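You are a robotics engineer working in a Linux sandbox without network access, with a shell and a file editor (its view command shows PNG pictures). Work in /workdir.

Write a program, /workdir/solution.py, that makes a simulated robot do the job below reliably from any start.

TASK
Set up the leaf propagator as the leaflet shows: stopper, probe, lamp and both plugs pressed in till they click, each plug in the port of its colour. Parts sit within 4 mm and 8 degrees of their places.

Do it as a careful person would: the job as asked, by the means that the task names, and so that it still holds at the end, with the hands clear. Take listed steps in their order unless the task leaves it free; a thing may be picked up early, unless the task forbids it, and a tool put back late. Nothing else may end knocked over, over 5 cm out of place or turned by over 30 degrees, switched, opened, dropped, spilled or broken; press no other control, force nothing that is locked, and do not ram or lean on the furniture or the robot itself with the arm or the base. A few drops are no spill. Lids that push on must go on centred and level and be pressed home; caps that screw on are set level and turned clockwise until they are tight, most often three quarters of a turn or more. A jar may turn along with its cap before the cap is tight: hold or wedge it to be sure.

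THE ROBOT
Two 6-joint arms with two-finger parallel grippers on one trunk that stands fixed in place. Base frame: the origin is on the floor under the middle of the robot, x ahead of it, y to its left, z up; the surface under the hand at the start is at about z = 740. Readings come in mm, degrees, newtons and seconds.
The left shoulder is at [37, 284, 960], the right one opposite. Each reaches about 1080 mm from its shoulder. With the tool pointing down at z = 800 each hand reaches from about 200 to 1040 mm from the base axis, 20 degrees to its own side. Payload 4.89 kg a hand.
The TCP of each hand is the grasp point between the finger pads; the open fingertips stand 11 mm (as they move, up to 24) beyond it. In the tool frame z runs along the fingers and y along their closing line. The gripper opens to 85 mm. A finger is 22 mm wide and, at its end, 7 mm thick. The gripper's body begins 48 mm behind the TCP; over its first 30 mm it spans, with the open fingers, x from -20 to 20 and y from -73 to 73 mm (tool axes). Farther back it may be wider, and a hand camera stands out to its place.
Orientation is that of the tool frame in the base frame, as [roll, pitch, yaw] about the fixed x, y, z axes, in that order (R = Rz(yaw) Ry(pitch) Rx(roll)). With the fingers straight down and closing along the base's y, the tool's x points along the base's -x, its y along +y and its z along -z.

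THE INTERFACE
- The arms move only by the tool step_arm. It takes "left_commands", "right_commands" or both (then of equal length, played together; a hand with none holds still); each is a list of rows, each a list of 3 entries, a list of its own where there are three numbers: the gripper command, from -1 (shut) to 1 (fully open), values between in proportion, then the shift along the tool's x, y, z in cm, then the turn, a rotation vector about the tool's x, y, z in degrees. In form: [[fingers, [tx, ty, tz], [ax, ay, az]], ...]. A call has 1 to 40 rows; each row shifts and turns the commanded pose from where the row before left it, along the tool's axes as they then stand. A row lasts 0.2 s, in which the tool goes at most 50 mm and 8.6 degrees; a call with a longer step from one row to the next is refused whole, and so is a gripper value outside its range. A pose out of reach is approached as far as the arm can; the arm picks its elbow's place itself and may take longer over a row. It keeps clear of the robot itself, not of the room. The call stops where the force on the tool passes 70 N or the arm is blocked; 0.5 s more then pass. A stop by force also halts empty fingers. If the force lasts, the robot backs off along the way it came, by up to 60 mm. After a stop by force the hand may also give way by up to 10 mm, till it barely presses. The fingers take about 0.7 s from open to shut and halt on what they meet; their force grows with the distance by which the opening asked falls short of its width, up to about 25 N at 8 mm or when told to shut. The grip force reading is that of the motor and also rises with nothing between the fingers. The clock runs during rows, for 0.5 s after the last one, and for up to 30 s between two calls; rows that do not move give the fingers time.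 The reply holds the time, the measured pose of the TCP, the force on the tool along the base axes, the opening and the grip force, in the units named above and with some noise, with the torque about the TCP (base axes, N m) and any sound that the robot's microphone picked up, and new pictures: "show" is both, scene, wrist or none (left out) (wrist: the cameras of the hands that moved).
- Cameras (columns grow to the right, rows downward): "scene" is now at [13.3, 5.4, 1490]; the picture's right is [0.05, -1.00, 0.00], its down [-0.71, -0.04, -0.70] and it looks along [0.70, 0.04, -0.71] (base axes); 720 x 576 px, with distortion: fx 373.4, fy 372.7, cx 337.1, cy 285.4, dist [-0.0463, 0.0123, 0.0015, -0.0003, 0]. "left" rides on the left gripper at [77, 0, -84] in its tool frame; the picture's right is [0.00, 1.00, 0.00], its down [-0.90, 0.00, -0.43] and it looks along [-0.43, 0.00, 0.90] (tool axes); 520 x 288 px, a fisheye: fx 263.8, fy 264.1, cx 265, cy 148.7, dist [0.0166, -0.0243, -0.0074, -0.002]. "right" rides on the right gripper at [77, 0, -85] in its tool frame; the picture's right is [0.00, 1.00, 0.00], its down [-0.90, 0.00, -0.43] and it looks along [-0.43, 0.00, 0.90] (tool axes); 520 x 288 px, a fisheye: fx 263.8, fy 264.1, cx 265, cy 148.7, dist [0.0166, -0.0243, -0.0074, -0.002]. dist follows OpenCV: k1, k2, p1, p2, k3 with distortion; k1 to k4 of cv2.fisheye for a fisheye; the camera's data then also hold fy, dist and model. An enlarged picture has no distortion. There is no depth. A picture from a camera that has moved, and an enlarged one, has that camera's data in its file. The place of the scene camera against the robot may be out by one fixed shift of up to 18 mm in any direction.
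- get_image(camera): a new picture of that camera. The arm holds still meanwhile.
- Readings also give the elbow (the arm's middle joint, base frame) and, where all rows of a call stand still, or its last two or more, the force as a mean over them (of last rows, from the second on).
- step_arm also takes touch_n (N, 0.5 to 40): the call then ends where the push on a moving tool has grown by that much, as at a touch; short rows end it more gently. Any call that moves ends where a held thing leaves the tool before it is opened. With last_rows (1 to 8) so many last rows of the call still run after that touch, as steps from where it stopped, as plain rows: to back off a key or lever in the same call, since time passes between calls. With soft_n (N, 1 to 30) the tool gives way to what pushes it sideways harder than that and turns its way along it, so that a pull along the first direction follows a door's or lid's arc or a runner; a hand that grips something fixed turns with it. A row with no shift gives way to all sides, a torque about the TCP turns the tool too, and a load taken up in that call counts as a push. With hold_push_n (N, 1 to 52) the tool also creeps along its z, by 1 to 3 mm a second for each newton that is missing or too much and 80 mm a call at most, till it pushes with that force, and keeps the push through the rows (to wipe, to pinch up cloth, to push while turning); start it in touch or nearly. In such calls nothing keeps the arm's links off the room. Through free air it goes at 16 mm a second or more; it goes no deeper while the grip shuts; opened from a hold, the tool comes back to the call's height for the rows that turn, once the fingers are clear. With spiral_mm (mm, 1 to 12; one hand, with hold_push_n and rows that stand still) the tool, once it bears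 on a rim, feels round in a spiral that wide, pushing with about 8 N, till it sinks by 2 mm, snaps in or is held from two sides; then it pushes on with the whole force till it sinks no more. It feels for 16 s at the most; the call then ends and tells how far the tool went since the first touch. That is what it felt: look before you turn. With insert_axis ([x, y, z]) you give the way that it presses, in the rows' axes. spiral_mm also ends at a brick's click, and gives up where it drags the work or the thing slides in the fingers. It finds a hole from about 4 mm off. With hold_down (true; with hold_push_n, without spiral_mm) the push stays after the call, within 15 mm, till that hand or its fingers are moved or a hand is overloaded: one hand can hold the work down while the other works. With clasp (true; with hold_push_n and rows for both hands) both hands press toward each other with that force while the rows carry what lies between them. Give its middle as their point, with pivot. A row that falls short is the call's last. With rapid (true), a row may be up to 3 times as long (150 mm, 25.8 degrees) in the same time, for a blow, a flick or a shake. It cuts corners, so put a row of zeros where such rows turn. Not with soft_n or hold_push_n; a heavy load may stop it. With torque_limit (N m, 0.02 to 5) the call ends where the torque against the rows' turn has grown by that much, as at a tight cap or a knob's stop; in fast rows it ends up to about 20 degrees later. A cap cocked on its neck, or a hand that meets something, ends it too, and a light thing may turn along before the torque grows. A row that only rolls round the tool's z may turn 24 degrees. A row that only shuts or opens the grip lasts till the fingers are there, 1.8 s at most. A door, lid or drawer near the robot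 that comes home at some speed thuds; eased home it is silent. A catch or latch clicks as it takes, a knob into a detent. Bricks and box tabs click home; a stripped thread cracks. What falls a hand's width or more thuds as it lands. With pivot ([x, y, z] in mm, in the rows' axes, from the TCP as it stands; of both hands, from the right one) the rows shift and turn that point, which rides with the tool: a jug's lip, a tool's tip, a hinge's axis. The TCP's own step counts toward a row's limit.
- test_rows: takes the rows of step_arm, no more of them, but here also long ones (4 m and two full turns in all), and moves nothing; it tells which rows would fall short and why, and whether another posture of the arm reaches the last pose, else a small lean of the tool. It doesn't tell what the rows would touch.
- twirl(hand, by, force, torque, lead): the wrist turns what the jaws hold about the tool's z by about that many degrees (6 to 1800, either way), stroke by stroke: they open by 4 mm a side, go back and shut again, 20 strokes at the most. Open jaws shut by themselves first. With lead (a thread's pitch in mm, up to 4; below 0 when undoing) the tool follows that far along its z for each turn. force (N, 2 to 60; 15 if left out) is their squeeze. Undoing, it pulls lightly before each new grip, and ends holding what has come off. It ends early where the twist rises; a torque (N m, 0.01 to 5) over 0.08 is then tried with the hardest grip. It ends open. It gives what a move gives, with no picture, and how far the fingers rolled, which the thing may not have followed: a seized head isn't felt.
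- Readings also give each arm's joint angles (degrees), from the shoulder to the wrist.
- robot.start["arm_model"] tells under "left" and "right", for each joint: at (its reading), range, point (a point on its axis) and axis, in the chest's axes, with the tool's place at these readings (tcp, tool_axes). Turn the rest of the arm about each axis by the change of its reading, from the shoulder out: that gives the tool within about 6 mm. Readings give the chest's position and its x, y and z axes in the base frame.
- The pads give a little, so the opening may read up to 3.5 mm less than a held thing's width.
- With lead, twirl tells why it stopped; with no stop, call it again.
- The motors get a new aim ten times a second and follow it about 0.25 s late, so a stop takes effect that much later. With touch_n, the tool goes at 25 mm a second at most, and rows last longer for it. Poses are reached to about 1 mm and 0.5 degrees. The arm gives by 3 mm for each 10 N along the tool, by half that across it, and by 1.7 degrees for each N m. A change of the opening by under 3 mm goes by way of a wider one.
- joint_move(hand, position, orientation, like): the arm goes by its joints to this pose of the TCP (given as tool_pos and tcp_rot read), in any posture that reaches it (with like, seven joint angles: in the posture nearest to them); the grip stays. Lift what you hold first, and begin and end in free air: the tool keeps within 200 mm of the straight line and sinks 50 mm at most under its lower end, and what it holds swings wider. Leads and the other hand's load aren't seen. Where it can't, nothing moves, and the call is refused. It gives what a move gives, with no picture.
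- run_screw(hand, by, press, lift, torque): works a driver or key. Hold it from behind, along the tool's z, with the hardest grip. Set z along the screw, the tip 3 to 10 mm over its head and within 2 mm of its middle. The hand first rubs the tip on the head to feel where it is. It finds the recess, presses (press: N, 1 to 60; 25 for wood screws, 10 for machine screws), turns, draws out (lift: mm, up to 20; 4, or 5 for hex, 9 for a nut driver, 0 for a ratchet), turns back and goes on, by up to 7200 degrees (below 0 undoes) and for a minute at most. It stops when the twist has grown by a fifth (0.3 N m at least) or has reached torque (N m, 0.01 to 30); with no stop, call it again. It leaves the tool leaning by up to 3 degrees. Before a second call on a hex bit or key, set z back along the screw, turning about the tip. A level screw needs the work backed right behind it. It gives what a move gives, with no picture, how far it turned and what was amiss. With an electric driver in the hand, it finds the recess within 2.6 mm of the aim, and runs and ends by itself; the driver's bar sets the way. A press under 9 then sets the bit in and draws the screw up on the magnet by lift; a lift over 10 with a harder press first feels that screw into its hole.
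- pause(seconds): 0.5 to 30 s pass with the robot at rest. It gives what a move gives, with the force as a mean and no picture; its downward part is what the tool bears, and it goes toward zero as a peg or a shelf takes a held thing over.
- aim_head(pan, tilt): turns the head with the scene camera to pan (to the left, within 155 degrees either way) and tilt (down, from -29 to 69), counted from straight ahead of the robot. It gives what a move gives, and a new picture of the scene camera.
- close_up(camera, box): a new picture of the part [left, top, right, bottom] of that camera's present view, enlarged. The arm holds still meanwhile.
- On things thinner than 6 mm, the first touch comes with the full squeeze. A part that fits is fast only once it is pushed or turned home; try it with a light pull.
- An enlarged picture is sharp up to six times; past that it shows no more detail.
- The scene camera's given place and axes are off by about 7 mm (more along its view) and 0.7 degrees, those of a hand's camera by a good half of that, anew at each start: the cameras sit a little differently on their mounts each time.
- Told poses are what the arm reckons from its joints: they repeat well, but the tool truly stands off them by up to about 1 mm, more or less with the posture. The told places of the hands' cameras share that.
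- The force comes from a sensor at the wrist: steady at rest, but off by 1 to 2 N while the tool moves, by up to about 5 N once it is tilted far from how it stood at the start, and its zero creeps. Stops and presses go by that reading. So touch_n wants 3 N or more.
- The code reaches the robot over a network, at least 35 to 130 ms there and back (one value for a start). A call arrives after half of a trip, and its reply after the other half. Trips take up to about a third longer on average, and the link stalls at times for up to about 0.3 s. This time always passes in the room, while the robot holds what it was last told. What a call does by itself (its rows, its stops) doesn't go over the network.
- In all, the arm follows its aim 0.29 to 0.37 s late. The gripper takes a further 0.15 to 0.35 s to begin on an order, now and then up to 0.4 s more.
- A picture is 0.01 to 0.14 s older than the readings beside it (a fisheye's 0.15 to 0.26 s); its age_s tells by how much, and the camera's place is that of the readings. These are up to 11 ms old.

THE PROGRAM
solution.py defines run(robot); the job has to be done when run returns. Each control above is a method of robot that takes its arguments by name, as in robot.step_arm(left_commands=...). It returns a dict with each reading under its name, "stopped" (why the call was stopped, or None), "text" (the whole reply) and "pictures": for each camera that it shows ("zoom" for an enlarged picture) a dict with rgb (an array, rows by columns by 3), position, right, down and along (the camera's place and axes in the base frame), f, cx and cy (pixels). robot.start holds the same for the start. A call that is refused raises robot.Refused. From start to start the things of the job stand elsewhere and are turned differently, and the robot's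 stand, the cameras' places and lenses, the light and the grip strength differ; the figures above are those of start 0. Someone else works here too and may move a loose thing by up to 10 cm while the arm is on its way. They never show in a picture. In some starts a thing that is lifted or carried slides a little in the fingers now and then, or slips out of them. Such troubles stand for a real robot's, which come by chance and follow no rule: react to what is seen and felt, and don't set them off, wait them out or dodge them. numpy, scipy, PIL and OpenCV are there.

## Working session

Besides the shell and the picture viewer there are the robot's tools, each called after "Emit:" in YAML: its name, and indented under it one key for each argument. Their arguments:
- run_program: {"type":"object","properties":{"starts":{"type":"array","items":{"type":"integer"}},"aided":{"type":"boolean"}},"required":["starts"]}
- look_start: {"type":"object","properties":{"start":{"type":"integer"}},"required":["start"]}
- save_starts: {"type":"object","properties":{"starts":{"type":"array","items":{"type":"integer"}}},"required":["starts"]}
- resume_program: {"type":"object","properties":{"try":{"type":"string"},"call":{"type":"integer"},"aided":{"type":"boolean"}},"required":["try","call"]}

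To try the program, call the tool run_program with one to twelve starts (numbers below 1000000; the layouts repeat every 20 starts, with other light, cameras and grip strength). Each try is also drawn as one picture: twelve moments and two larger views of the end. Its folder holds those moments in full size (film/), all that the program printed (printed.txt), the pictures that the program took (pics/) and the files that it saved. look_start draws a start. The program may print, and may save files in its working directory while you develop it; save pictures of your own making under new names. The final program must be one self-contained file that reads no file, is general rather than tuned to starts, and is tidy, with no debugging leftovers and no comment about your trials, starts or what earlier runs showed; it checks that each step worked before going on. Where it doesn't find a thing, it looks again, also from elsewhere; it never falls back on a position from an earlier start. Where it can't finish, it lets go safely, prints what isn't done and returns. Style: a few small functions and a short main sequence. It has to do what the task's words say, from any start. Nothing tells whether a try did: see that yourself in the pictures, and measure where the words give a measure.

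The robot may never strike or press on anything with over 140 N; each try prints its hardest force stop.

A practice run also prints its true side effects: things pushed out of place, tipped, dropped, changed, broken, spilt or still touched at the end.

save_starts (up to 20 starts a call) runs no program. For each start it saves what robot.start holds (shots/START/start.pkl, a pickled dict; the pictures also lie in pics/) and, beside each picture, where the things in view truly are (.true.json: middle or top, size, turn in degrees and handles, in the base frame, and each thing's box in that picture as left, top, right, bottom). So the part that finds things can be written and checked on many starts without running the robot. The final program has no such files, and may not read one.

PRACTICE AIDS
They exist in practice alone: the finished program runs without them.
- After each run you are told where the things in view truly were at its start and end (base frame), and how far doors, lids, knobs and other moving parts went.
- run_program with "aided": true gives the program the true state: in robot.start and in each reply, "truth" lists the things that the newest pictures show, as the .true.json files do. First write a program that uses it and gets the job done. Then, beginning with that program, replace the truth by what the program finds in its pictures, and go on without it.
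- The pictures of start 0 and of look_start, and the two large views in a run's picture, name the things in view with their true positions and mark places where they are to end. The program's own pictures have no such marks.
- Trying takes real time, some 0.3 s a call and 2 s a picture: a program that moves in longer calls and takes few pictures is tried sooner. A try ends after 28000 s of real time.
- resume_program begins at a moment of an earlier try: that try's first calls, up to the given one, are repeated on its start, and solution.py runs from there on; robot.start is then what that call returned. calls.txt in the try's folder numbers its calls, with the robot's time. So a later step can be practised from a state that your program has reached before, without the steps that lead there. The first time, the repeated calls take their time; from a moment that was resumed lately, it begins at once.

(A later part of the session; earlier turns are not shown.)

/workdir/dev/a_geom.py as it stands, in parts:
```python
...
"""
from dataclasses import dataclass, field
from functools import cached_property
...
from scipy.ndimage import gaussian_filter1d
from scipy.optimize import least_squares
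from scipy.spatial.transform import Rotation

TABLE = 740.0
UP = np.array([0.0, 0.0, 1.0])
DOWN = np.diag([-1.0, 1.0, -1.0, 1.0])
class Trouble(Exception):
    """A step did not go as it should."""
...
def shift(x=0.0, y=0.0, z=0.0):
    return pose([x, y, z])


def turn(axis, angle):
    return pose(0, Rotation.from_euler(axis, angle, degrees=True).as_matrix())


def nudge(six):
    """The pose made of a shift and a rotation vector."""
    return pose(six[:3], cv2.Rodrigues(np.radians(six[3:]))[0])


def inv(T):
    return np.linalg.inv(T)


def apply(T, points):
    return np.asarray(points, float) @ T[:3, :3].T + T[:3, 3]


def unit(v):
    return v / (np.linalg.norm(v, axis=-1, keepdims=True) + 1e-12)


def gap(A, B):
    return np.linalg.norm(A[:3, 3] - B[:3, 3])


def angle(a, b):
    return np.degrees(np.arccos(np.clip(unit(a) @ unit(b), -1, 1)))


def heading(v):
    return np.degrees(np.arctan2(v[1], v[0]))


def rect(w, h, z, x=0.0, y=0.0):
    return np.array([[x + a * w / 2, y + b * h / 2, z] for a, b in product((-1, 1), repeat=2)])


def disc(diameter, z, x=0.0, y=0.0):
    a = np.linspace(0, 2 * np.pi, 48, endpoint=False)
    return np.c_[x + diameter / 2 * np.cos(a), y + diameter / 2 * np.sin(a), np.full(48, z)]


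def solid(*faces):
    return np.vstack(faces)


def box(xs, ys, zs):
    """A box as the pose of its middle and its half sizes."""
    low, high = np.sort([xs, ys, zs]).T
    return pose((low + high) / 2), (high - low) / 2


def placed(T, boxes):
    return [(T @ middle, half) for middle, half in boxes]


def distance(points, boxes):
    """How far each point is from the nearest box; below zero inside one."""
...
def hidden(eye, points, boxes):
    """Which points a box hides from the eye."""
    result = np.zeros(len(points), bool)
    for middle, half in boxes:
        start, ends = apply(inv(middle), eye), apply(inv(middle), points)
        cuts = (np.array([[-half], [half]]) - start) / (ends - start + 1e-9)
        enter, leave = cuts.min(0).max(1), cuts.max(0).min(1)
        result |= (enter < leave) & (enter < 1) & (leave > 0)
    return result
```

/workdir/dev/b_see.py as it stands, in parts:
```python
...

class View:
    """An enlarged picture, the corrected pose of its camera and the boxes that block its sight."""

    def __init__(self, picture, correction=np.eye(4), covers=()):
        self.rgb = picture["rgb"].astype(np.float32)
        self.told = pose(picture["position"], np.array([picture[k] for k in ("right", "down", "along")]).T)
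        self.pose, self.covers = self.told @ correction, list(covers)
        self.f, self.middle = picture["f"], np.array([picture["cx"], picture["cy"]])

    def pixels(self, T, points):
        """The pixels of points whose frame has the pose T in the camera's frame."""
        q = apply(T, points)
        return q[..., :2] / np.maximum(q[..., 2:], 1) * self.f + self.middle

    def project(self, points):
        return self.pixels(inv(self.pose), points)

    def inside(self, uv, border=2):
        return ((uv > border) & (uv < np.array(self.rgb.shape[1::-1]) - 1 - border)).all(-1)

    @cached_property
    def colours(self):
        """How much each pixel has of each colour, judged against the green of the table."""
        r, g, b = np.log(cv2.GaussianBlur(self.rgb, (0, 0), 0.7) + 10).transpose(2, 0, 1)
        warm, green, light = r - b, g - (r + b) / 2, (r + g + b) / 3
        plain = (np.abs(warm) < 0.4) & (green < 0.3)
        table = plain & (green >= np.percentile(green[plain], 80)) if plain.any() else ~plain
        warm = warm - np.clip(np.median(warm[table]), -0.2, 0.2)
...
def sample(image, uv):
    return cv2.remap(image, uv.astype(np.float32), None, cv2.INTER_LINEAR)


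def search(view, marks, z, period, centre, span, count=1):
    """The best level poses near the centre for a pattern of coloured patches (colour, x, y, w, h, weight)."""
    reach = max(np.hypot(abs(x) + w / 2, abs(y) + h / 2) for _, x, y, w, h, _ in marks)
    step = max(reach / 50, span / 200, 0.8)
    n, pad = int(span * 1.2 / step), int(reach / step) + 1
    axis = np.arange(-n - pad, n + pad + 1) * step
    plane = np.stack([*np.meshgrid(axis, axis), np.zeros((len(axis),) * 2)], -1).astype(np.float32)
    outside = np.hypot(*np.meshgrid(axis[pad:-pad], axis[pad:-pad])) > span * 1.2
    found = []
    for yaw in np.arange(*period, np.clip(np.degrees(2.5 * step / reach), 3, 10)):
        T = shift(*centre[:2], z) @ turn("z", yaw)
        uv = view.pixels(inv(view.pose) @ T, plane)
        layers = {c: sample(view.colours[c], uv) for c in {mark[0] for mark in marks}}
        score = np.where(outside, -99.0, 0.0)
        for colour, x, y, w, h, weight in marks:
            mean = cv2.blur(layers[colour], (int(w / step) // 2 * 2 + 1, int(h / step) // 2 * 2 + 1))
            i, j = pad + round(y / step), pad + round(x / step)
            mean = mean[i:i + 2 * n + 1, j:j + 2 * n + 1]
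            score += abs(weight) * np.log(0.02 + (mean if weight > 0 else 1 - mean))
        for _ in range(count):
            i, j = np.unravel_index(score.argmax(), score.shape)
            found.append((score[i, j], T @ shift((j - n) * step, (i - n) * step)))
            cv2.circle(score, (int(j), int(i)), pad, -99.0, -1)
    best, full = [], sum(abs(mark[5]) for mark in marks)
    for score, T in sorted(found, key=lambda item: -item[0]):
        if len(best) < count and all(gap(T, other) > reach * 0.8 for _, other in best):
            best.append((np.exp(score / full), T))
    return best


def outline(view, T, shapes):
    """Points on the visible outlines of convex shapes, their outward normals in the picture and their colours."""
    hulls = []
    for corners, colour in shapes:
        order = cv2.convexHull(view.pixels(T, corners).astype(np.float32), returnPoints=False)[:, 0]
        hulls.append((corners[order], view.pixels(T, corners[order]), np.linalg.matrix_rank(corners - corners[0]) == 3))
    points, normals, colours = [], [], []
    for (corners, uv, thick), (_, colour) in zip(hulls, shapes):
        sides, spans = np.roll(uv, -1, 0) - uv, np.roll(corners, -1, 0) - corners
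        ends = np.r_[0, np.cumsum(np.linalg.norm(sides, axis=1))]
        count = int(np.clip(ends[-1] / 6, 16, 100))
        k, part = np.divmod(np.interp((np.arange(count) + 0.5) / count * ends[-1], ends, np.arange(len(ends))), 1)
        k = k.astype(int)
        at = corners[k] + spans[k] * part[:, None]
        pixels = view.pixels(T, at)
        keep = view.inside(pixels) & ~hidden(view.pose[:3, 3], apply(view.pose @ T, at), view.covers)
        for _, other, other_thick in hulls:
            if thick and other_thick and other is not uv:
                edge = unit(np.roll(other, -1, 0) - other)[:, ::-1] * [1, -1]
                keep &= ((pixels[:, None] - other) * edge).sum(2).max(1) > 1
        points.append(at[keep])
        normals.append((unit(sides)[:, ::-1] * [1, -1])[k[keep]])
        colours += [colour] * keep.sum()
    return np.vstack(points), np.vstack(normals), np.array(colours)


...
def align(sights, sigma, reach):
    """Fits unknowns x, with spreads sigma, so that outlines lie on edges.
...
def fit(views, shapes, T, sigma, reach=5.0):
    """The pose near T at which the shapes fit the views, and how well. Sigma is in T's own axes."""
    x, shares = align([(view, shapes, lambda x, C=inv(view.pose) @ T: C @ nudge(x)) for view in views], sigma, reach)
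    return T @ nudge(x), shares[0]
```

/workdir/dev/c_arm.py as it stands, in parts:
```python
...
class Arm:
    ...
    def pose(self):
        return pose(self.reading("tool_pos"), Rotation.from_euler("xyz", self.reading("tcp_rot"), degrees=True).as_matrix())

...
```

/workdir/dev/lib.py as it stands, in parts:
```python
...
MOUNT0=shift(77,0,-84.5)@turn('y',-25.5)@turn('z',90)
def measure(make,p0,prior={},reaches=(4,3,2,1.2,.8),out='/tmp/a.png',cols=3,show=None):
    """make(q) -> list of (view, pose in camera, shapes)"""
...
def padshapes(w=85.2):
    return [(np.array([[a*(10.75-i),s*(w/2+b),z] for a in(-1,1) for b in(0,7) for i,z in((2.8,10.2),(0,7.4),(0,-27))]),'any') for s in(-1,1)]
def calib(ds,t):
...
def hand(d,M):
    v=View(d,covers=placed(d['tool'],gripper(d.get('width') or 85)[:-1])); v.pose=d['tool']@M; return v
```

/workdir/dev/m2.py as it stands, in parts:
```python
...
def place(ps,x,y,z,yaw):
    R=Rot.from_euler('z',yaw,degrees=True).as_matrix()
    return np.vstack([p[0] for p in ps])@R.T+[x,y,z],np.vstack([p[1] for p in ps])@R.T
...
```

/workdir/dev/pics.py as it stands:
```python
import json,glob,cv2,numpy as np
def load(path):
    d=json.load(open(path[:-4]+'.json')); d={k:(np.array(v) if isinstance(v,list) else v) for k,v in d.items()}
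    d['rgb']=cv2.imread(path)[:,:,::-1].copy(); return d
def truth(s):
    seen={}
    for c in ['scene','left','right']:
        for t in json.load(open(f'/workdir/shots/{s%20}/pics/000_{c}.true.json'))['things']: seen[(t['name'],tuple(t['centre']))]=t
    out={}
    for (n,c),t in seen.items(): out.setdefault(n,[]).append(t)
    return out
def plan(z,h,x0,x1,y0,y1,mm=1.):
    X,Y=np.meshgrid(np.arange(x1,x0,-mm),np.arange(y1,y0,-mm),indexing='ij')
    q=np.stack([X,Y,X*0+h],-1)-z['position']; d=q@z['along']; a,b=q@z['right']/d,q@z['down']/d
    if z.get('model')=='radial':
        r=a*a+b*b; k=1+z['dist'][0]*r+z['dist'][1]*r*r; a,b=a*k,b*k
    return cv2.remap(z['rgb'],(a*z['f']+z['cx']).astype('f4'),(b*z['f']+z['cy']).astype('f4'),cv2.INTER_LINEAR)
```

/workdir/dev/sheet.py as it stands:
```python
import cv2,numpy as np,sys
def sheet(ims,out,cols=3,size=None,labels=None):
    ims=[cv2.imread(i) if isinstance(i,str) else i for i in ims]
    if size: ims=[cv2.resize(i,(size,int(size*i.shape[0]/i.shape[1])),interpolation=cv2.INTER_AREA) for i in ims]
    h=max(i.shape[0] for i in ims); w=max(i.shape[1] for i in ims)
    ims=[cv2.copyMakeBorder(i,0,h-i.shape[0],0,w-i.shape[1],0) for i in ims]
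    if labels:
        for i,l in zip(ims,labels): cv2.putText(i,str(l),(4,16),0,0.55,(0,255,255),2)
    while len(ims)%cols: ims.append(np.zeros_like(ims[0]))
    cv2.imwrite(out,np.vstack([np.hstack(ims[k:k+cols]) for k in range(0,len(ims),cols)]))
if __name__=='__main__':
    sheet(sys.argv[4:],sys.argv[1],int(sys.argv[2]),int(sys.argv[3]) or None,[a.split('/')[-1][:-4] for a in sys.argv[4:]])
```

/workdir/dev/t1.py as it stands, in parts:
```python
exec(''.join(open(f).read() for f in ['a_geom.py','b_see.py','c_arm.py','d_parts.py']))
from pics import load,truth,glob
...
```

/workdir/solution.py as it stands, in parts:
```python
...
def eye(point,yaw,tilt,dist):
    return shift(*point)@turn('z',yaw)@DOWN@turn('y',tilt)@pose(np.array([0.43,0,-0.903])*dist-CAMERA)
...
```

View /tmp/a.png

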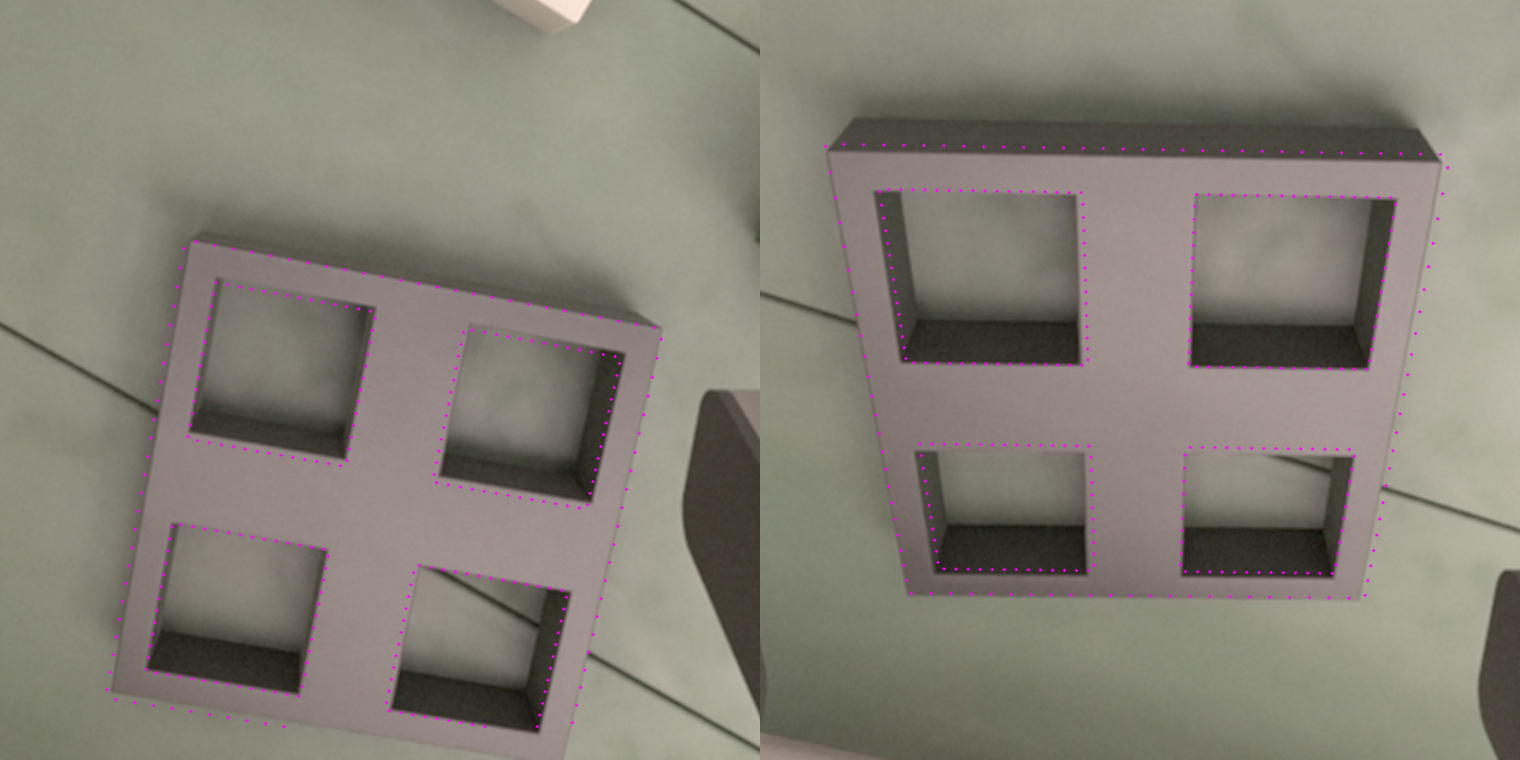

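```bash
cd /workdir/dev; cat > m4.py <<'E'
from lib import *
l=pickle.load(open('../runs/005_start8/log.pkl','rb'))
for d in l.values(): d['tool']=pose(d['p'],d['R']) if 'p' in d else None
M,x,sh=calib([l['base%d'%k] for k in range(3)],[649,-65])
V=lambda n:hand(l[n],M)
P=lambda v,q:inv(v.pose)@shift(q.x,q.y,q.z)@turn('z',q.yaw)@turn('x',q.a)@turn('y',q.b)
sh=lambda q:[(rect(116,116,20),'any')]+[(rect(q.h,q.h,20,a*q.p,b*q.p),'any') for a in(-1,1) for b in(-1,1)]
for v in [V('grid0'),V('grid1')]:
    q=measure(lambda q:[(v,P(v,q),sh(q))],dict(x=862,y=72,yaw=20,z=740,h=39,p=31,a=0,b=0),reaches=(3,1.5,1,.8))
# pegs, block
ps=[View(l[n]) for n in('block1','block2')]
x,sh=align([(p,padshapes(),lambda x:inv(MOUNT0@nudge(x))) for p in ps],[4,4,4,.3,.3,.3],6); M=MOUNT0@nudge(x)
v=V('block0')
print(v.pose[:3,3])
for t in pics.truth(8).items():
    if 'lead' in t[0] or 'block' in t[0] or 'leaflet' in t[0]: print(t)
E
python m4.py
```

```text
{'x': 862.09, 'y': 72.24, 'yaw': 19.8, 'z': 738.72, 'h': 39.02, 'p': 31.05, 'a': 0.31, 'b': -0.22} med 0.22
{'x': 864.11, 'y': 71.59, 'yaw': 19.73, 'z': 739.64, 'h': 38.96, 'p': 31.09, 'a': -0.05, 'b': -0.33} med 0.18
[ 643.41 -497.21  963.64]
('probe lead', [{'name': 'probe lead', 'centre': [602.0, -375.0, 755.0], 'corners': [[557.0, -303.0, 753.0], [617.0, -461.0, 745.0], [709.0, -490.0, 784.0], [649.0, -246.0, 745.0]], 'top_z': 787.0, 'box': [243, 77, 383, 182]}])
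('lamp lead', [{'name': 'lamp lead', 'centre': [607.0, -355.0, 755.0], 'corners': [[516.0, -345.0, 742.0], [516.0, -380.0, 742.0], [693.0, -371.0, 784.0], [713.0, -309.0, 786.0]], 'top_z': 786.0, 'box': [302, 58, 348, 185]}])
('parts block', [{'name': 'parts block', 'centre': [717.0, -411.0, 756.0], 'size': [275.0, 80.0, 32.0], 'yaw': -82.0, 'tilt': 0, 'foot_top_z': [740.0, 772.0], 'box': [210, 145, 366, 207]}])
```

```bash
cd /workdir/dev; mkdir -p old; cp [a-d]_*.py old/; python - <<'E'
s=open('a_geom.py').read()
s=s.replace("(enter < leave) & (enter < 1) & (leave > 0)","(enter < leave) & (enter < 0.985) & (leave > 0)")
s=s.replace('''def placed(T, boxes):''','''def corners(boxes):
    return np.vstack([apply(middle, half * np.array(list(product((-1, 1), repeat=3)))) for middle, half in boxes])


def placed(T, boxes):''')
s=s.replace("from scipy.optimize import least_squares\n","")
open('a_geom.py','w').write(s)
s=open('b_see.py').read()
a=s.index('class View'); b=s.index('    def pixels')
s=s[:a]+'''class View:
    """An enlarged picture of a ball in the room, the pose of its camera and the boxes that block its sight."""

    def __init__(self, picture, camera, centre, radius, covers=()):
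        self.rgb = picture["rgb"].astype(np.float32)
        self.f, self.middle = picture["f"], np.array([picture["cx"], picture["cy"]])
        self.pose, self.centre, self.radius, self.covers = camera, np.asarray(centre, float), radius, list(covers)

    def behind(self, boxes):
        """The same view with more boxes in its way."""
        view = copy(self)
        view.colours, view.covers = self.colours, self.covers + boxes
        return view

    def on_level(self, uv, z):
        """Where the rays of pixels meet the height z."""
        rays = np.c_[(np.atleast_2d(uv) - self.middle) / self.f, np.ones(len(np.atleast_2d(uv)))] @ self.pose[:3, :3].T
        return self.pose[:3, 3] + rays * (z - self.pose[2, 3]) / np.minimum(rays[:, 2:], -1e-3)

'''+s[b:]
s=s.replace('''def search(view, marks, z, period, centre, span, count=1):
    """The best level poses near the centre for a pattern of coloured patches (colour, x, y, w, h, weight)."""
''','''def search(view, marks, z, period, count=1):
    """The best scores and level poses for a pattern of coloured patches (colour, x, y, w, h, weight)."""
    centre, span = view.on_level(view.project(view.centre), z)[0], view.radius
''')
s=s.replace('''def outline(view, T, shapes):''','''def blobs(view, colour, width):
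    """The middle pixel and the long direction of each patch of a colour that is about as thick as the width."""
    size = width * view.f / apply(inv(view.pose), view.centre)[2]
    kernel = cv2.getStructuringElement(cv2.MORPH_ELLIPSE, (int(size * 0.3) * 2 + 1,) * 2)
    mask = cv2.morphologyEx((view.colours[colour] > 0.4).astype(np.uint8), cv2.MORPH_OPEN, kernel)
    count, labels, stats, middles = cv2.connectedComponentsWithStats(mask)
    return [(middles[k], np.linalg.eigh(np.cov(np.nonzero(labels.T == k)))[1][:, 1])
            for k in range(1, count) if 0.4 < stats[k, cv2.CC_STAT_AREA] / size ** 2 < 6]


def outline(view, T, shapes):''')
s=s.replace("for corners, colour in shapes:","for points, _ in shapes:").replace("order = cv2.convexHull(view.pixels(T, corners)","order = cv2.convexHull(view.pixels(T, points)").replace("hulls.append((corners[order], view.pixels(T, corners[order]), np.linalg.matrix_rank(corners - corners[0]) == 3))","hulls.append((points[order], view.pixels(T, points[order]), np.linalg.matrix_rank(points - points[0], 0.01) == 3))")
s=s.replace("for (corners, uv, thick), (_, colour)","for (rim, uv, thick), (_, colour)").replace("np.roll(corners, -1, 0) - corners","np.roll(rim, -1, 0) - rim").replace("at = corners[k] +","at = rim[k] +")
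open('b_see.py','w').write(s)
s=open('a_geom.py').read()
s=s.replace("from dataclasses import dataclass, field","from copy import copy\nfrom dataclasses import dataclass")
open('a_geom.py','w').write(s)
E
cat > c_arm.py <<'E'
# ---------------------------------------------------------------- the robot

UPPER_ARM, FOREARM, WRIST, TOOL, SIDEWAYS = 425.0, 392.0, 100.0, 242.0, 134.0
OPEN = 85.0
MOUNT = shift(77.0, 0.0, -84.5) @ turn("y", -25.5) @ turn("z", 90)
STILL = [[0, 0, 0], [0, 0, 0]]
OPEN_PADS = [(np.array([[a * x, s * y, z] for a in (-1, 1) for y in (42.55, 49.55) for x, z in ((8, 10.2), (10.75, 7.4), (10.75, -27))]),
              "any") for s in (-1, 1)]


def tip(width):
    """How far the fingertips stand beyond the TCP at this opening."""
    return np.interp(width, [0, 15, 30, 45, 60, 85], [24.3, 24.4, 23.7, 21.8, 18.9, 11.0])


def fingers(width):
    end, half = tip(width), width / 2
    return [box((-x, x), (s * half, s * (half + y)), (end - far, end - near))
            for s in (-1, 1) for x, y, near, far in ((8, 7, 0, 4), (11, 7, 3, 38), (8, 14, 20, 38), (19, 28, 38, 62))]


def gripper(width):
    """The gripper and its camera as boxes in the tool frame."""
    return fingers(width) + [box((-20, 20), (-60 - width / 6, 60 + width / 6), (-85, -42)),
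                             box((-38, 38), (-42, 42), (-142, -70)), box((62, 104), (-17, 17), (-118, -80))]


def skin(boxes):
    """Points spread over the faces of boxes."""
    clouds = []
    for middle, half in boxes:
        grid = np.array(list(product(*(np.linspace(-1, 1, min(int(h / 8), 4) + 2) for h in half))))
        clouds.append(apply(middle, grid[np.abs(grid).max(1) > 0.999] * half))
    return np.vstack(clouds)


class Link:
    """The robot, its latest readings and its head camera."""

    def __init__(self, robot):
        self.robot, self.state = robot, robot.start
        self.correction = np.eye(4)

    def call(self, name, **arguments):
        try:
            self.state = {**self.state, **getattr(self.robot, name)(**arguments)}
        except self.robot.Refused as refusal:
            raise Trouble(f"{name} was refused: {refusal}") from refusal
        return self.state

    def zoom(self, camera, centre, half):
        size = np.array(self.robot.start["pictures"][camera]["rgb"].shape[1::-1])
        half = np.minimum(half, size / 2)
        centre = np.clip(centre, half, size - half)
        return self.call("close_up", camera=camera, box=np.r_[centre - half, centre + half].round(1).tolist())["pictures"]["zoom"]

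    def overview(self, balls):
        """Enlarged pictures of balls in the room, taken by the head's camera."""
        lens, views = self.call("aim_head", pan=0, tilt=48)["pictures"]["scene"], []
        camera = self.correction @ pose(lens["position"], np.array([lens[k] for k in ("right", "down", "along")]).T)
        for centre, radius in balls:
            q = apply(inv(camera), centre)
            picture = self.zoom("scene", q[:2] / q[2] * lens["f"] + [lens["cx"], lens["cy"]], lens["f"] * radius / q[2] * np.array([1, 0.8]))
            views.append(View(picture, camera, centre, radius))
        return views


class Arm:
    def __init__(self, link, side):
        self.link, self.side, self.sign = link, side, 1 if side == "left" else -1
        start = link.robot.start
        self.shoulder = np.add(start["chest position"], start["arm_model"][side]["point"][0])
        self.rest = shift(560, self.sign * 360, TABLE + 450) @ DOWN
        self.opening, self.mount = OPEN, MOUNT
        self.load = self.held = None

    def reading(self, name):
        return np.array(self.link.state[f"{self.side}_{name}"], float)

    @property
    def pose(self):
        return pose(self.reading("tool_pos"), Rotation.from_euler("xyz", self.reading("tcp_rot"), degrees=True).as_matrix())

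    @property
    def width(self):
        return float(self.reading("grip_width"))

    def wrist(self, position, pointing):
        """The wrist's middle, the normal of the arm's plane and the axis of the last joint but one."""
        middle = position - TOOL * pointing
        out = middle - self.shoulder
        yaw = np.arctan2(out[1], out[0]) + self.sign * np.arcsin(min(1, SIDEWAYS / np.hypot(*out[:2])))
        normal = np.array([-np.sin(yaw), np.cos(yaw), 0])
        return middle, normal, unit(np.cross(pointing, normal))

    def roll(self, T):
        axis = self.wrist(T[:3, 3], T[:3, 2])[2]
        return np.degrees(np.arctan2(axis @ T[:3, 1], -axis @ T[:3, 0]))

    def joints(self, T):
        """The places of the arm's joints from the elbow to the flange, or None if the pose is out of reach."""
        middle, normal, axis = self.wrist(T[:3, 3], T[:3, 2])
        inner = middle - WRIST * axis
        outer = inner + self.sign * (SIDEWAYS - 7) * normal
        root = self.shoulder - self.sign * 7 * normal
        length, along = np.linalg.norm(outer - root), unit(outer - root)
        if not 300 < length < UPPER_ARM + FOREARM - 10 or abs(self.roll(T)) > 170 or abs(normal @ T[:3, 2]) > 0.9:
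            return None
        foot = (UPPER_ARM ** 2 - FOREARM ** 2 + length ** 2) / (2 * length)
        elbow = root + foot * along + np.sqrt(UPPER_ARM ** 2 - foot ** 2) * np.cross(along, normal)
        return np.array([elbow, outer, inner, middle, middle + 100 * T[:3, 2]])

    def crowding(self, poses, cloud, obstacles):
        """How close the arm and the points on its tool come to obstacles; infinite if they touch or are out of reach."""
        joints = [self.joints(T) for T in poses]
        if any(places is None for places in joints):
            return np.inf
        spine = np.vstack([np.linspace(places[:-1], places[1:], 5).reshape(-1, 3) for places in joints])
        room = np.r_[distance(spine, obstacles) - 72, distance(np.vstack([apply(T, cloud) for T in poses]), obstacles)]
        return np.exp(-room / 6).sum() if room.min() > 0 else np.inf

    def path(self, A, B, stride=45.0):
        """Poses on the straight way from A to B, with the wrist rolling within its range."""
        rolls = self.roll(A), self.roll(B)
        swing = max(abs(rolls[1] - rolls[0]) + angle(A[:3, 2], B[:3, 2]),
                    np.degrees(Rotation.from_matrix(A[:3, :3].T @ B[:3, :3]).magnitude()))
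        count, poses = int(max(gap(A, B) / stride, swing / min(7.0, stride / 4))) + 1, []
        for t in np.arange(1, count) / count:
            position, pointing = A[:3, 3] * (1 - t) + B[:3, 3] * t, unit(A[:3, 2] * (1 - t) + B[:3, 2] * t)
            x = -self.wrist(position, pointing)[2]
            poses.append(pose(position, np.c_[x, np.cross(pointing, x), pointing]) @ turn("z", rolls[0] * (1 - t) + rolls[1] * t))
        return poses + [B]

    def step(self, rows, **options):
        command = float(np.clip(self.opening / OPEN * 2 - 1, -1, 1))
        return self.link.call("step_arm", **{f"{self.side}_commands": [[command, *row] for row in rows]}, **options)

    def go(self, goal, stride=45.0, **options):
        """Moves straight to the goal; returns why it was stopped, if it was."""
        poses, rows = [self.pose] + self.path(self.pose, goal, stride), []
        for A, B in zip(poses, poses[1:]):
            move = inv(A) @ B
            twist = Rotation.from_matrix(move[:3, :3]).as_rotvec(degrees=True)
            pieces = int(np.linalg.norm(twist) / 8.5) + 1
            rows += [[(move[:3, 3] / 10 / pieces).tolist(), (twist / pieces).tolist()]] * pieces
        rows.append(STILL)
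        for first in range(0, len(rows), 40):
            if self.step(rows[first:first + 40], **options)["stopped"]:
                break
        return self.link.state["stopped"]

    def reach(self, goal, stride=45.0, **options):
        """Moves straight to the goal and insists on getting there."""
        stopped = self.go(goal, stride, **options)
        if stopped or gap(self.pose, goal) > 8:
            raise Trouble(f"the {self.side} hand fell short: {stopped}")

    def grip(self, opening):
        self.opening = opening
        self.step([STILL])

    def look(self, centre, radius):
        """An enlarged picture of a ball in the room, taken by the hand's camera."""
        self.link.call("pause", seconds=0.5)
        camera, lens = self.pose @ self.mount, self.link.robot.start["pictures"][self.side]
        q = apply(inv(camera), centre)
        pixel = np.array([lens["cx"], lens["cy"]]) + lens["f"] * np.radians(angle(q, UP)) * unit(q[:2])
        picture = self.link.zoom(self.side, pixel, lens["f"] * max(np.arctan(radius / np.linalg.norm(q)), 0.15))
        return View(picture, camera, centre, radius, placed(self.pose, fingers(self.width)))


E
cat > d_parts.py <<'E'
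# ---------------------------------------------------------------- the parts

SIDES = ((1, 0), (0, 1), (-1, 0), (0, -1))
WELL, SOCKET, BLUE_PORT, YELLOW_PORT = (-35.25, -13.55), (-35.25, 76.6), (78.1, -43.6), (78.1, 31.6)
FLOOR, LEDGE, DECK, VENT = 14.0, 22.0, 30.0, 71.0
HOLES = [(31 * a, 31 * b) for a, b in product((-1, 1), repeat=2)]


def around(colour, out, along, across, weight, skew=0):
    """Four like patches about the middle of a pattern."""
    return [(colour, a * out - b * skew, b * out + a * skew, *((across, along) if a else (along, across)), weight) for a, b in SIDES]


def block(w, h, low, high, x=0.0, y=0.0):
    return box((x - w / 2, x + w / 2), (y - h / 2, y + h / 2), (low, high))


def from_above(tips, spins, leans):
    """Poses of the fingertips that come down on each of the tip poses, turned and leaning in each way."""
    return [T @ turn("z", spin) @ shift(z=11 * np.sin(np.radians(abs(lean))) / 2) @ DOWN @ turn("y", lean)
            for T, spin, lean in product(tips, spins, leans)]


@dataclass(eq=False)
class Part:
    """A thing on the bench. Its frame is upright, with the origin on the face that it rests on when it is in place."""
    name: str
    boxes: list
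    marks: list = ()            # its pattern of colours, as seen from above
    level: float = 0.0          # the height of that pattern over the bench
    period: tuple = (0, 360)    # the turns under which it looks different
    shapes: list = ()           # its outlines
    tips: list = ()             # where the fingertips may take it
    width: float = 0.0          # its width there
    depth: float = 0.0          # how far it sinks into its place
    clicks: bool = False
    stands: float = 0.0         # the height of its origin over the bench
    pose: np.ndarray = None

    @property
    def size(self):
        return np.linalg.norm(np.ptp(corners(self.boxes), axis=0)) / 2

    @property
    def middle(self):
        points = corners(self.boxes)
        return apply(self.pose, (points.min(0) + points.max(0)) / 2)

    def guesses(self, view, bench, count=1):
        """Scores and poses that the part may have in the view."""
        return [(score, T @ shift(z=self.stands - self.level)) for score, T in search(view, self.marks, TABLE + self.level, self.period, count)]

    def settle(self, view, T):
        """The pose near T that fits the view, and how well it does."""
        return fit([view], self.shapes, T, [8, 8, 1.5, 1, 1, 8], 6)

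    def holds(self):
        return self.tips

    def spins(self):
        """The turns that make no difference in its place."""
        return range(0, 360, self.period[1])


class Peg(Part):
    """A round handle with a pin, which stands in a hole or lies about. A lead leaves it along its x."""

    def __init__(self, name, colour, width, length, pin, lead=None):
        thick, depth = max(d for d, _ in pin), max(z for _, z in pin)
        super().__init__(name, [block(width * 0.85, width * 0.85, 0, length), block(thick, thick, -depth, 0)], width=width, depth=depth, clicks=True,
                         shapes=[(solid(disc(width, 0), disc(width, length - 1), disc(width - 2, length)), colour),
                                 (solid(*(disc(d, -z) for d, z in pin)), "any")])
        self.colour, self.length, self.lead = colour, length, lead

    @property
    def upright(self):
        return self.pose[2, 2] > 0.85

    def guesses(self, view, bench, count=1):
        found = []
        for pixel, along in blobs(view, self.colour, self.width):
            for floor in bench.floors(view, pixel, self.length / 2):
                found.append(pose(view.on_level(pixel, floor + self.length / 2)[0]))
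            for floor in bench.floors(view, pixel, self.width / 2) + [TABLE]:
                middle, end = view.on_level([pixel, pixel + along], floor + self.width / 2)
                found += [pose(middle) @ turn("z", heading(end - middle) + flip) @ turn("y", -90) for flip in (0, 180)]
        return [(0.5, T @ shift(z=-self.length / 2)) for T in found]

    def settle(self, view, T):
        if T[2, 2] < 0.85:
            return fit([view], self.shapes, T, [1.5, 5, 5, 15, 4, 0.01], 5)
        T, share = fit([view], self.shapes, T, [5, 5, 1, 2, 2, 0.01], 5)
        if self.lead:
            rays = [T @ turn("z", spin) for spin in range(0, 360, 5)]
            line = np.linspace([self.width, 0, self.lead], [self.width + 14, 0, self.lead - 2], 8)
            T = rays[sample(view.colours[self.colour], view.project(np.array([apply(R, line) for R in rays]))).sum(1).argmax()]
        return T, share

    def holds(self):
        if self.upright:
            spins = (-30, -15, 0, 15, 30, 150, 165, 180, 195, 210) if self.lead else range(0, 360, 20)
            return from_above([shift(z=max(4, self.length - 22))], spins, (0, -20, 20) if self.lead else (0,))
        edge = self.lead + 3 if self.lead else 0
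        return [slanted(self.width / 2 - 1.5, edge, lean) for lean in (25, 35, 45, 55)]

    def spins(self):
        return range(0, 360, 20)


def slanted(drop, edge, lean):
    """Fingertips that lean back over a lying peg, whose x is up: they sink by drop below its axis and end at edge on it."""
    sine, cosine = np.sin(np.radians(lean)), np.cos(np.radians(lean))
    corner = pose([-drop, 0, edge + drop * cosine / sine], np.array([[0, 0, -1], [0, -1, 0], [-1, 0, 0]]))
    return corner @ turn("y", lean) @ shift(8.5)


def base_part():
    x, y = WELL
    return Part("base", [block(226, 183, 0, FLOOR), box((-113, x - 60), (-91.5, 91.5), (0, DECK)), box((x + 60, 113), (-91.5, 91.5), (0, DECK)),
                         box((-113, 113), (-91.5, y - 60), (0, DECK)), box((-113, 113), (y + 60, 91.5), (0, DECK))],
                [("white", 0, 0, 220, 176, 1), ("blue", *BLUE_PORT, 14, 14, 0.5), ("yellow", *YELLOW_PORT, 14, 14, 0.5),
                 ("white", 0, 100, 220, 12, -0.3), ("white", 122, 0, 12, 176, -0.3), ("white", -122, 0, 12, 176, -0.3)], DECK,
                shapes=[(rect(226, 183, DECK), "bright"), (rect(135, 135, DECK, *WELL), "any"), (rect(16.8, 10.5, DECK, *SOCKET), "any"),
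                        (disc(21.6, DECK, *BLUE_PORT), "blue"), (disc(21.6, DECK, *YELLOW_PORT), "yellow")])


def grid_part():
    return Part("grid", [block(116, 116, 0, 20)],
                around("grey", 30, 16, 50, 1) + around("black", 54, 112, 6, 0.5) + around("black", 70, 112, 12, -0.7)
                + around("black", 31, 34, 34, -0.3, 31), 20, (0, 90),
                shapes=[(rect(116, 116, 20), "any")] + [(rect(39, 39, 20, *hole), "any") for hole in HOLES],
                tips=from_above([turn("z", spin) @ shift(31, 0, 5) for spin in range(0, 360, 90)], (0, 180), (0, -15, 15, -30, 30)),
                width=23, depth=DECK - FLOOR)


def cell_part():
    return Part("cell", [block(40, 40, 20, 48), block(35, 35, 0, 20)],
                [("table", 0, 0, 34, 34, -3), ("pot", 0, 0, 64, 64, 2), ("pot", 0, 0, 24, 24, -2)]
                + around("dark", 14, 7, 7, 1) + around("bright", 9, 8, 8, 1, 9), 42, (0, 90),
                shapes=[(solid(rect(40, 40, 40), rect(32, 32, 0)), "pot"), (rect(37.3, 37.3, 40), "dark")],
                tips=from_above([shift(z=25)], range(0, 360, 90), (0, -20, 20)), width=40, depth=20)


def dome_part():
    return Part("dome", [block(132, 132, 0, 62), block(31, 12, 62, 80), block(18, 18, 62, VENT, -40), block(18, 18, 62, VENT, 40)],
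                [("red", -40, 0, 20, 20, 1), ("blue", 40, 0, 20, 20, 1), ("white", 0, 0, 28, 10, 0.3)], 70,
                shapes=[(rect(131.6, 131.6, 62), "any"), (solid(disc(21, VENT, -40), disc(21, 62, -40)), "red"),
                        (solid(disc(21, VENT, 40), disc(21, 62, 40)), "blue"), (disc(9.7, VENT, -40), "any"), (disc(9.7, VENT, 40), "any")],
                tips=from_above([shift(z=65)], (0, 180), (0, -20, 20)), width=12, depth=DECK - LEDGE)


def lamp_part():
    post, head, tenon = block(22, 13, 0, 149), block(34, 114, 137, 148.5, 0, -68.5), block(16, 10, -20, 0)
    return Part("lamp", [post, head, tenon],
                [("yellow", 0, -68, 28, 108, 2), ("yellow", 0, 0, 16, 10, 1), ("yellow", 0, 16, 34, 12, -1), ("yellow", 0, -142, 34, 12, -1),
                 ("yellow", 30, -80, 12, 80, -0.5), ("yellow", -30, -80, 12, 80, -0.5)], 180,
                shapes=[(corners([piece]), "yellow") for piece in (post, head, tenon)],
                tips=from_above([shift(0, 3, 122)], (90, 270), (0, -20, 20)), width=22, depth=20, clicks=True, stands=32)


def furniture():
    """The parts block, the leaflet and the bench's right and far edges, beyond which there are walls."""
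    wood = [("wood", x, y, 64, 36, 1) for x in (-102, -34, 34, 102) for y in (-20, 20)]
    wood += [("wood", 0, s * 62, 270, 16, -2) for s in (-1, 1)] + [("wood", s * 155, 0, 16, 76, -2) for s in (-1, 1)]
    paper = [("grey", 0, 14, 410, 22, 1), ("grey", 0, -10, 410, 16, -1), ("table", -228, 30, 24, 60, 0.3),
             ("grey", -195, 14, 24, 22, 0.3), ("grey", 0, 100, 380, 100, 0.5)]
    wall, edge = [box((-1500, 1500), (5, 300), (-100, 1000))], [("table", 0, -16, 300, 28, 1), ("table", 0, 16, 300, 28, -1), ("grey", 0, 16, 300, 28, 1)]
    return [Part("parts block", [block(275, 80, 0, 32)], wood, 16, (-180, 0)),
            Part("leaflet", placed(turn("x", -27), [box((-215, 215), (0, 40), (0, 300))]), paper, 0, (-130, -50)),
            Part("right edge", wall, edge, 0, (174, 187)), Part("far edge", wall, edge, 0, (-96, -83))]


E
cat > t4.py <<'E'
from lib import *
import time
def zooms(s):
    if s<10:
        ds=[pics.load(f) for f in sorted(glob.glob(f'../runs/006_start{s}/pics/*zoom.png'))]
        return ds
    l=pickle.load(open(f'../runs/010_start{32 if s==12 else s}/log.pkl','rb')); return [l[k] for k in('left','mid','right')]
for s in (0,1):
    print([ (d['rgb'].shape,d['f'],d['cx'],d['cy']) for d in zooms(s)])
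print(open('../runs/006_start0/solution.py').read()[-1500:])
E
python t4.py
```

```text
[((579, 720, 3), 862.1, 700.1, 245.1), ((579, 720, 3), 1212.3, 358.3, 320.3), ((579, 720, 3), 1030.7, -62.0, 309.1)]
[((579, 720, 3), 861.7, 700.9, 242.9), ((579, 720, 3), 1211.9, 359.3, 317.8), ((579, 720, 3), 1031.9, -61.6, 306.6)]
)
    L.go(([580,300,1190],down())); Rr.r=L.r; Rr.go(([580,-330,1190],down()))
    r=robot.aim_head(pan=0,tilt=48); keep('scene',r,'scene'); s=r['pictures']['scene']
    def px(P):
        q=np.array(P)-s['position']; return np.array([q@s['right'],q@s['down']])/(q@s['along'])*s['f']+[s['cx'],s['cy']]
    for name,pts in [('left',[[300,520,740],[1050,560,820],[300,60,740]]),('mid',[[450,250,740],[1060,0,780],[450,-250,740]]),('right',[[450,-50,740],[1000,-100,800],[480,-640,740]])]:
        u=np.array([px(p) for p in pts]); keep(name,robot.close_up(camera='scene',box=[float(max(0,u[:,0].min())),float(u[:,1].min()),float(u[:,0].max()),float(u[:,1].max())]))
    B=np.array([t for n in log if n!='start' for t in truth(log[n]['reply'],'propagator base')][0]['centre'])+[0,0,15]
    def look(a,name,tgt,yaw,dist,tilt=0):
        R=down(yaw,tilt); tgt=np.array(tgt,float)
        cam=tgt-R@np.array([-0.43,0,0.903])*dist
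        p=cam-R@np.array([77,0,-84.])
        a.go((p+[0,0,max(0,a.p[2]-p[2])*0.7],R),(p,R)); p0=a.p
        a.r=robot.pause(seconds=0.5); p1=a.p
        a.r=robot.close_up(camera=a.side,box=[125,8,405,288]); keep(name,a.r)
        log[name]['settle']=(p0-p,p1-p,a.p-p)
    for a,sg in((L,1),(Rr,-1)):
        a.r=L.r
        for k,(yaw,dist,tilt) in enumerate([(0,290,0),(-70*sg,300,0),(60*sg,330,-15)]):
            look(a,a.side+str(k),B,yaw,dist,tilt)
        a.go((a.p+[0,0,100],None),([580,300*sg,1190],down()))
        L.r=a.r
    pickle.dump(log,open('log.pkl','wb'))
```

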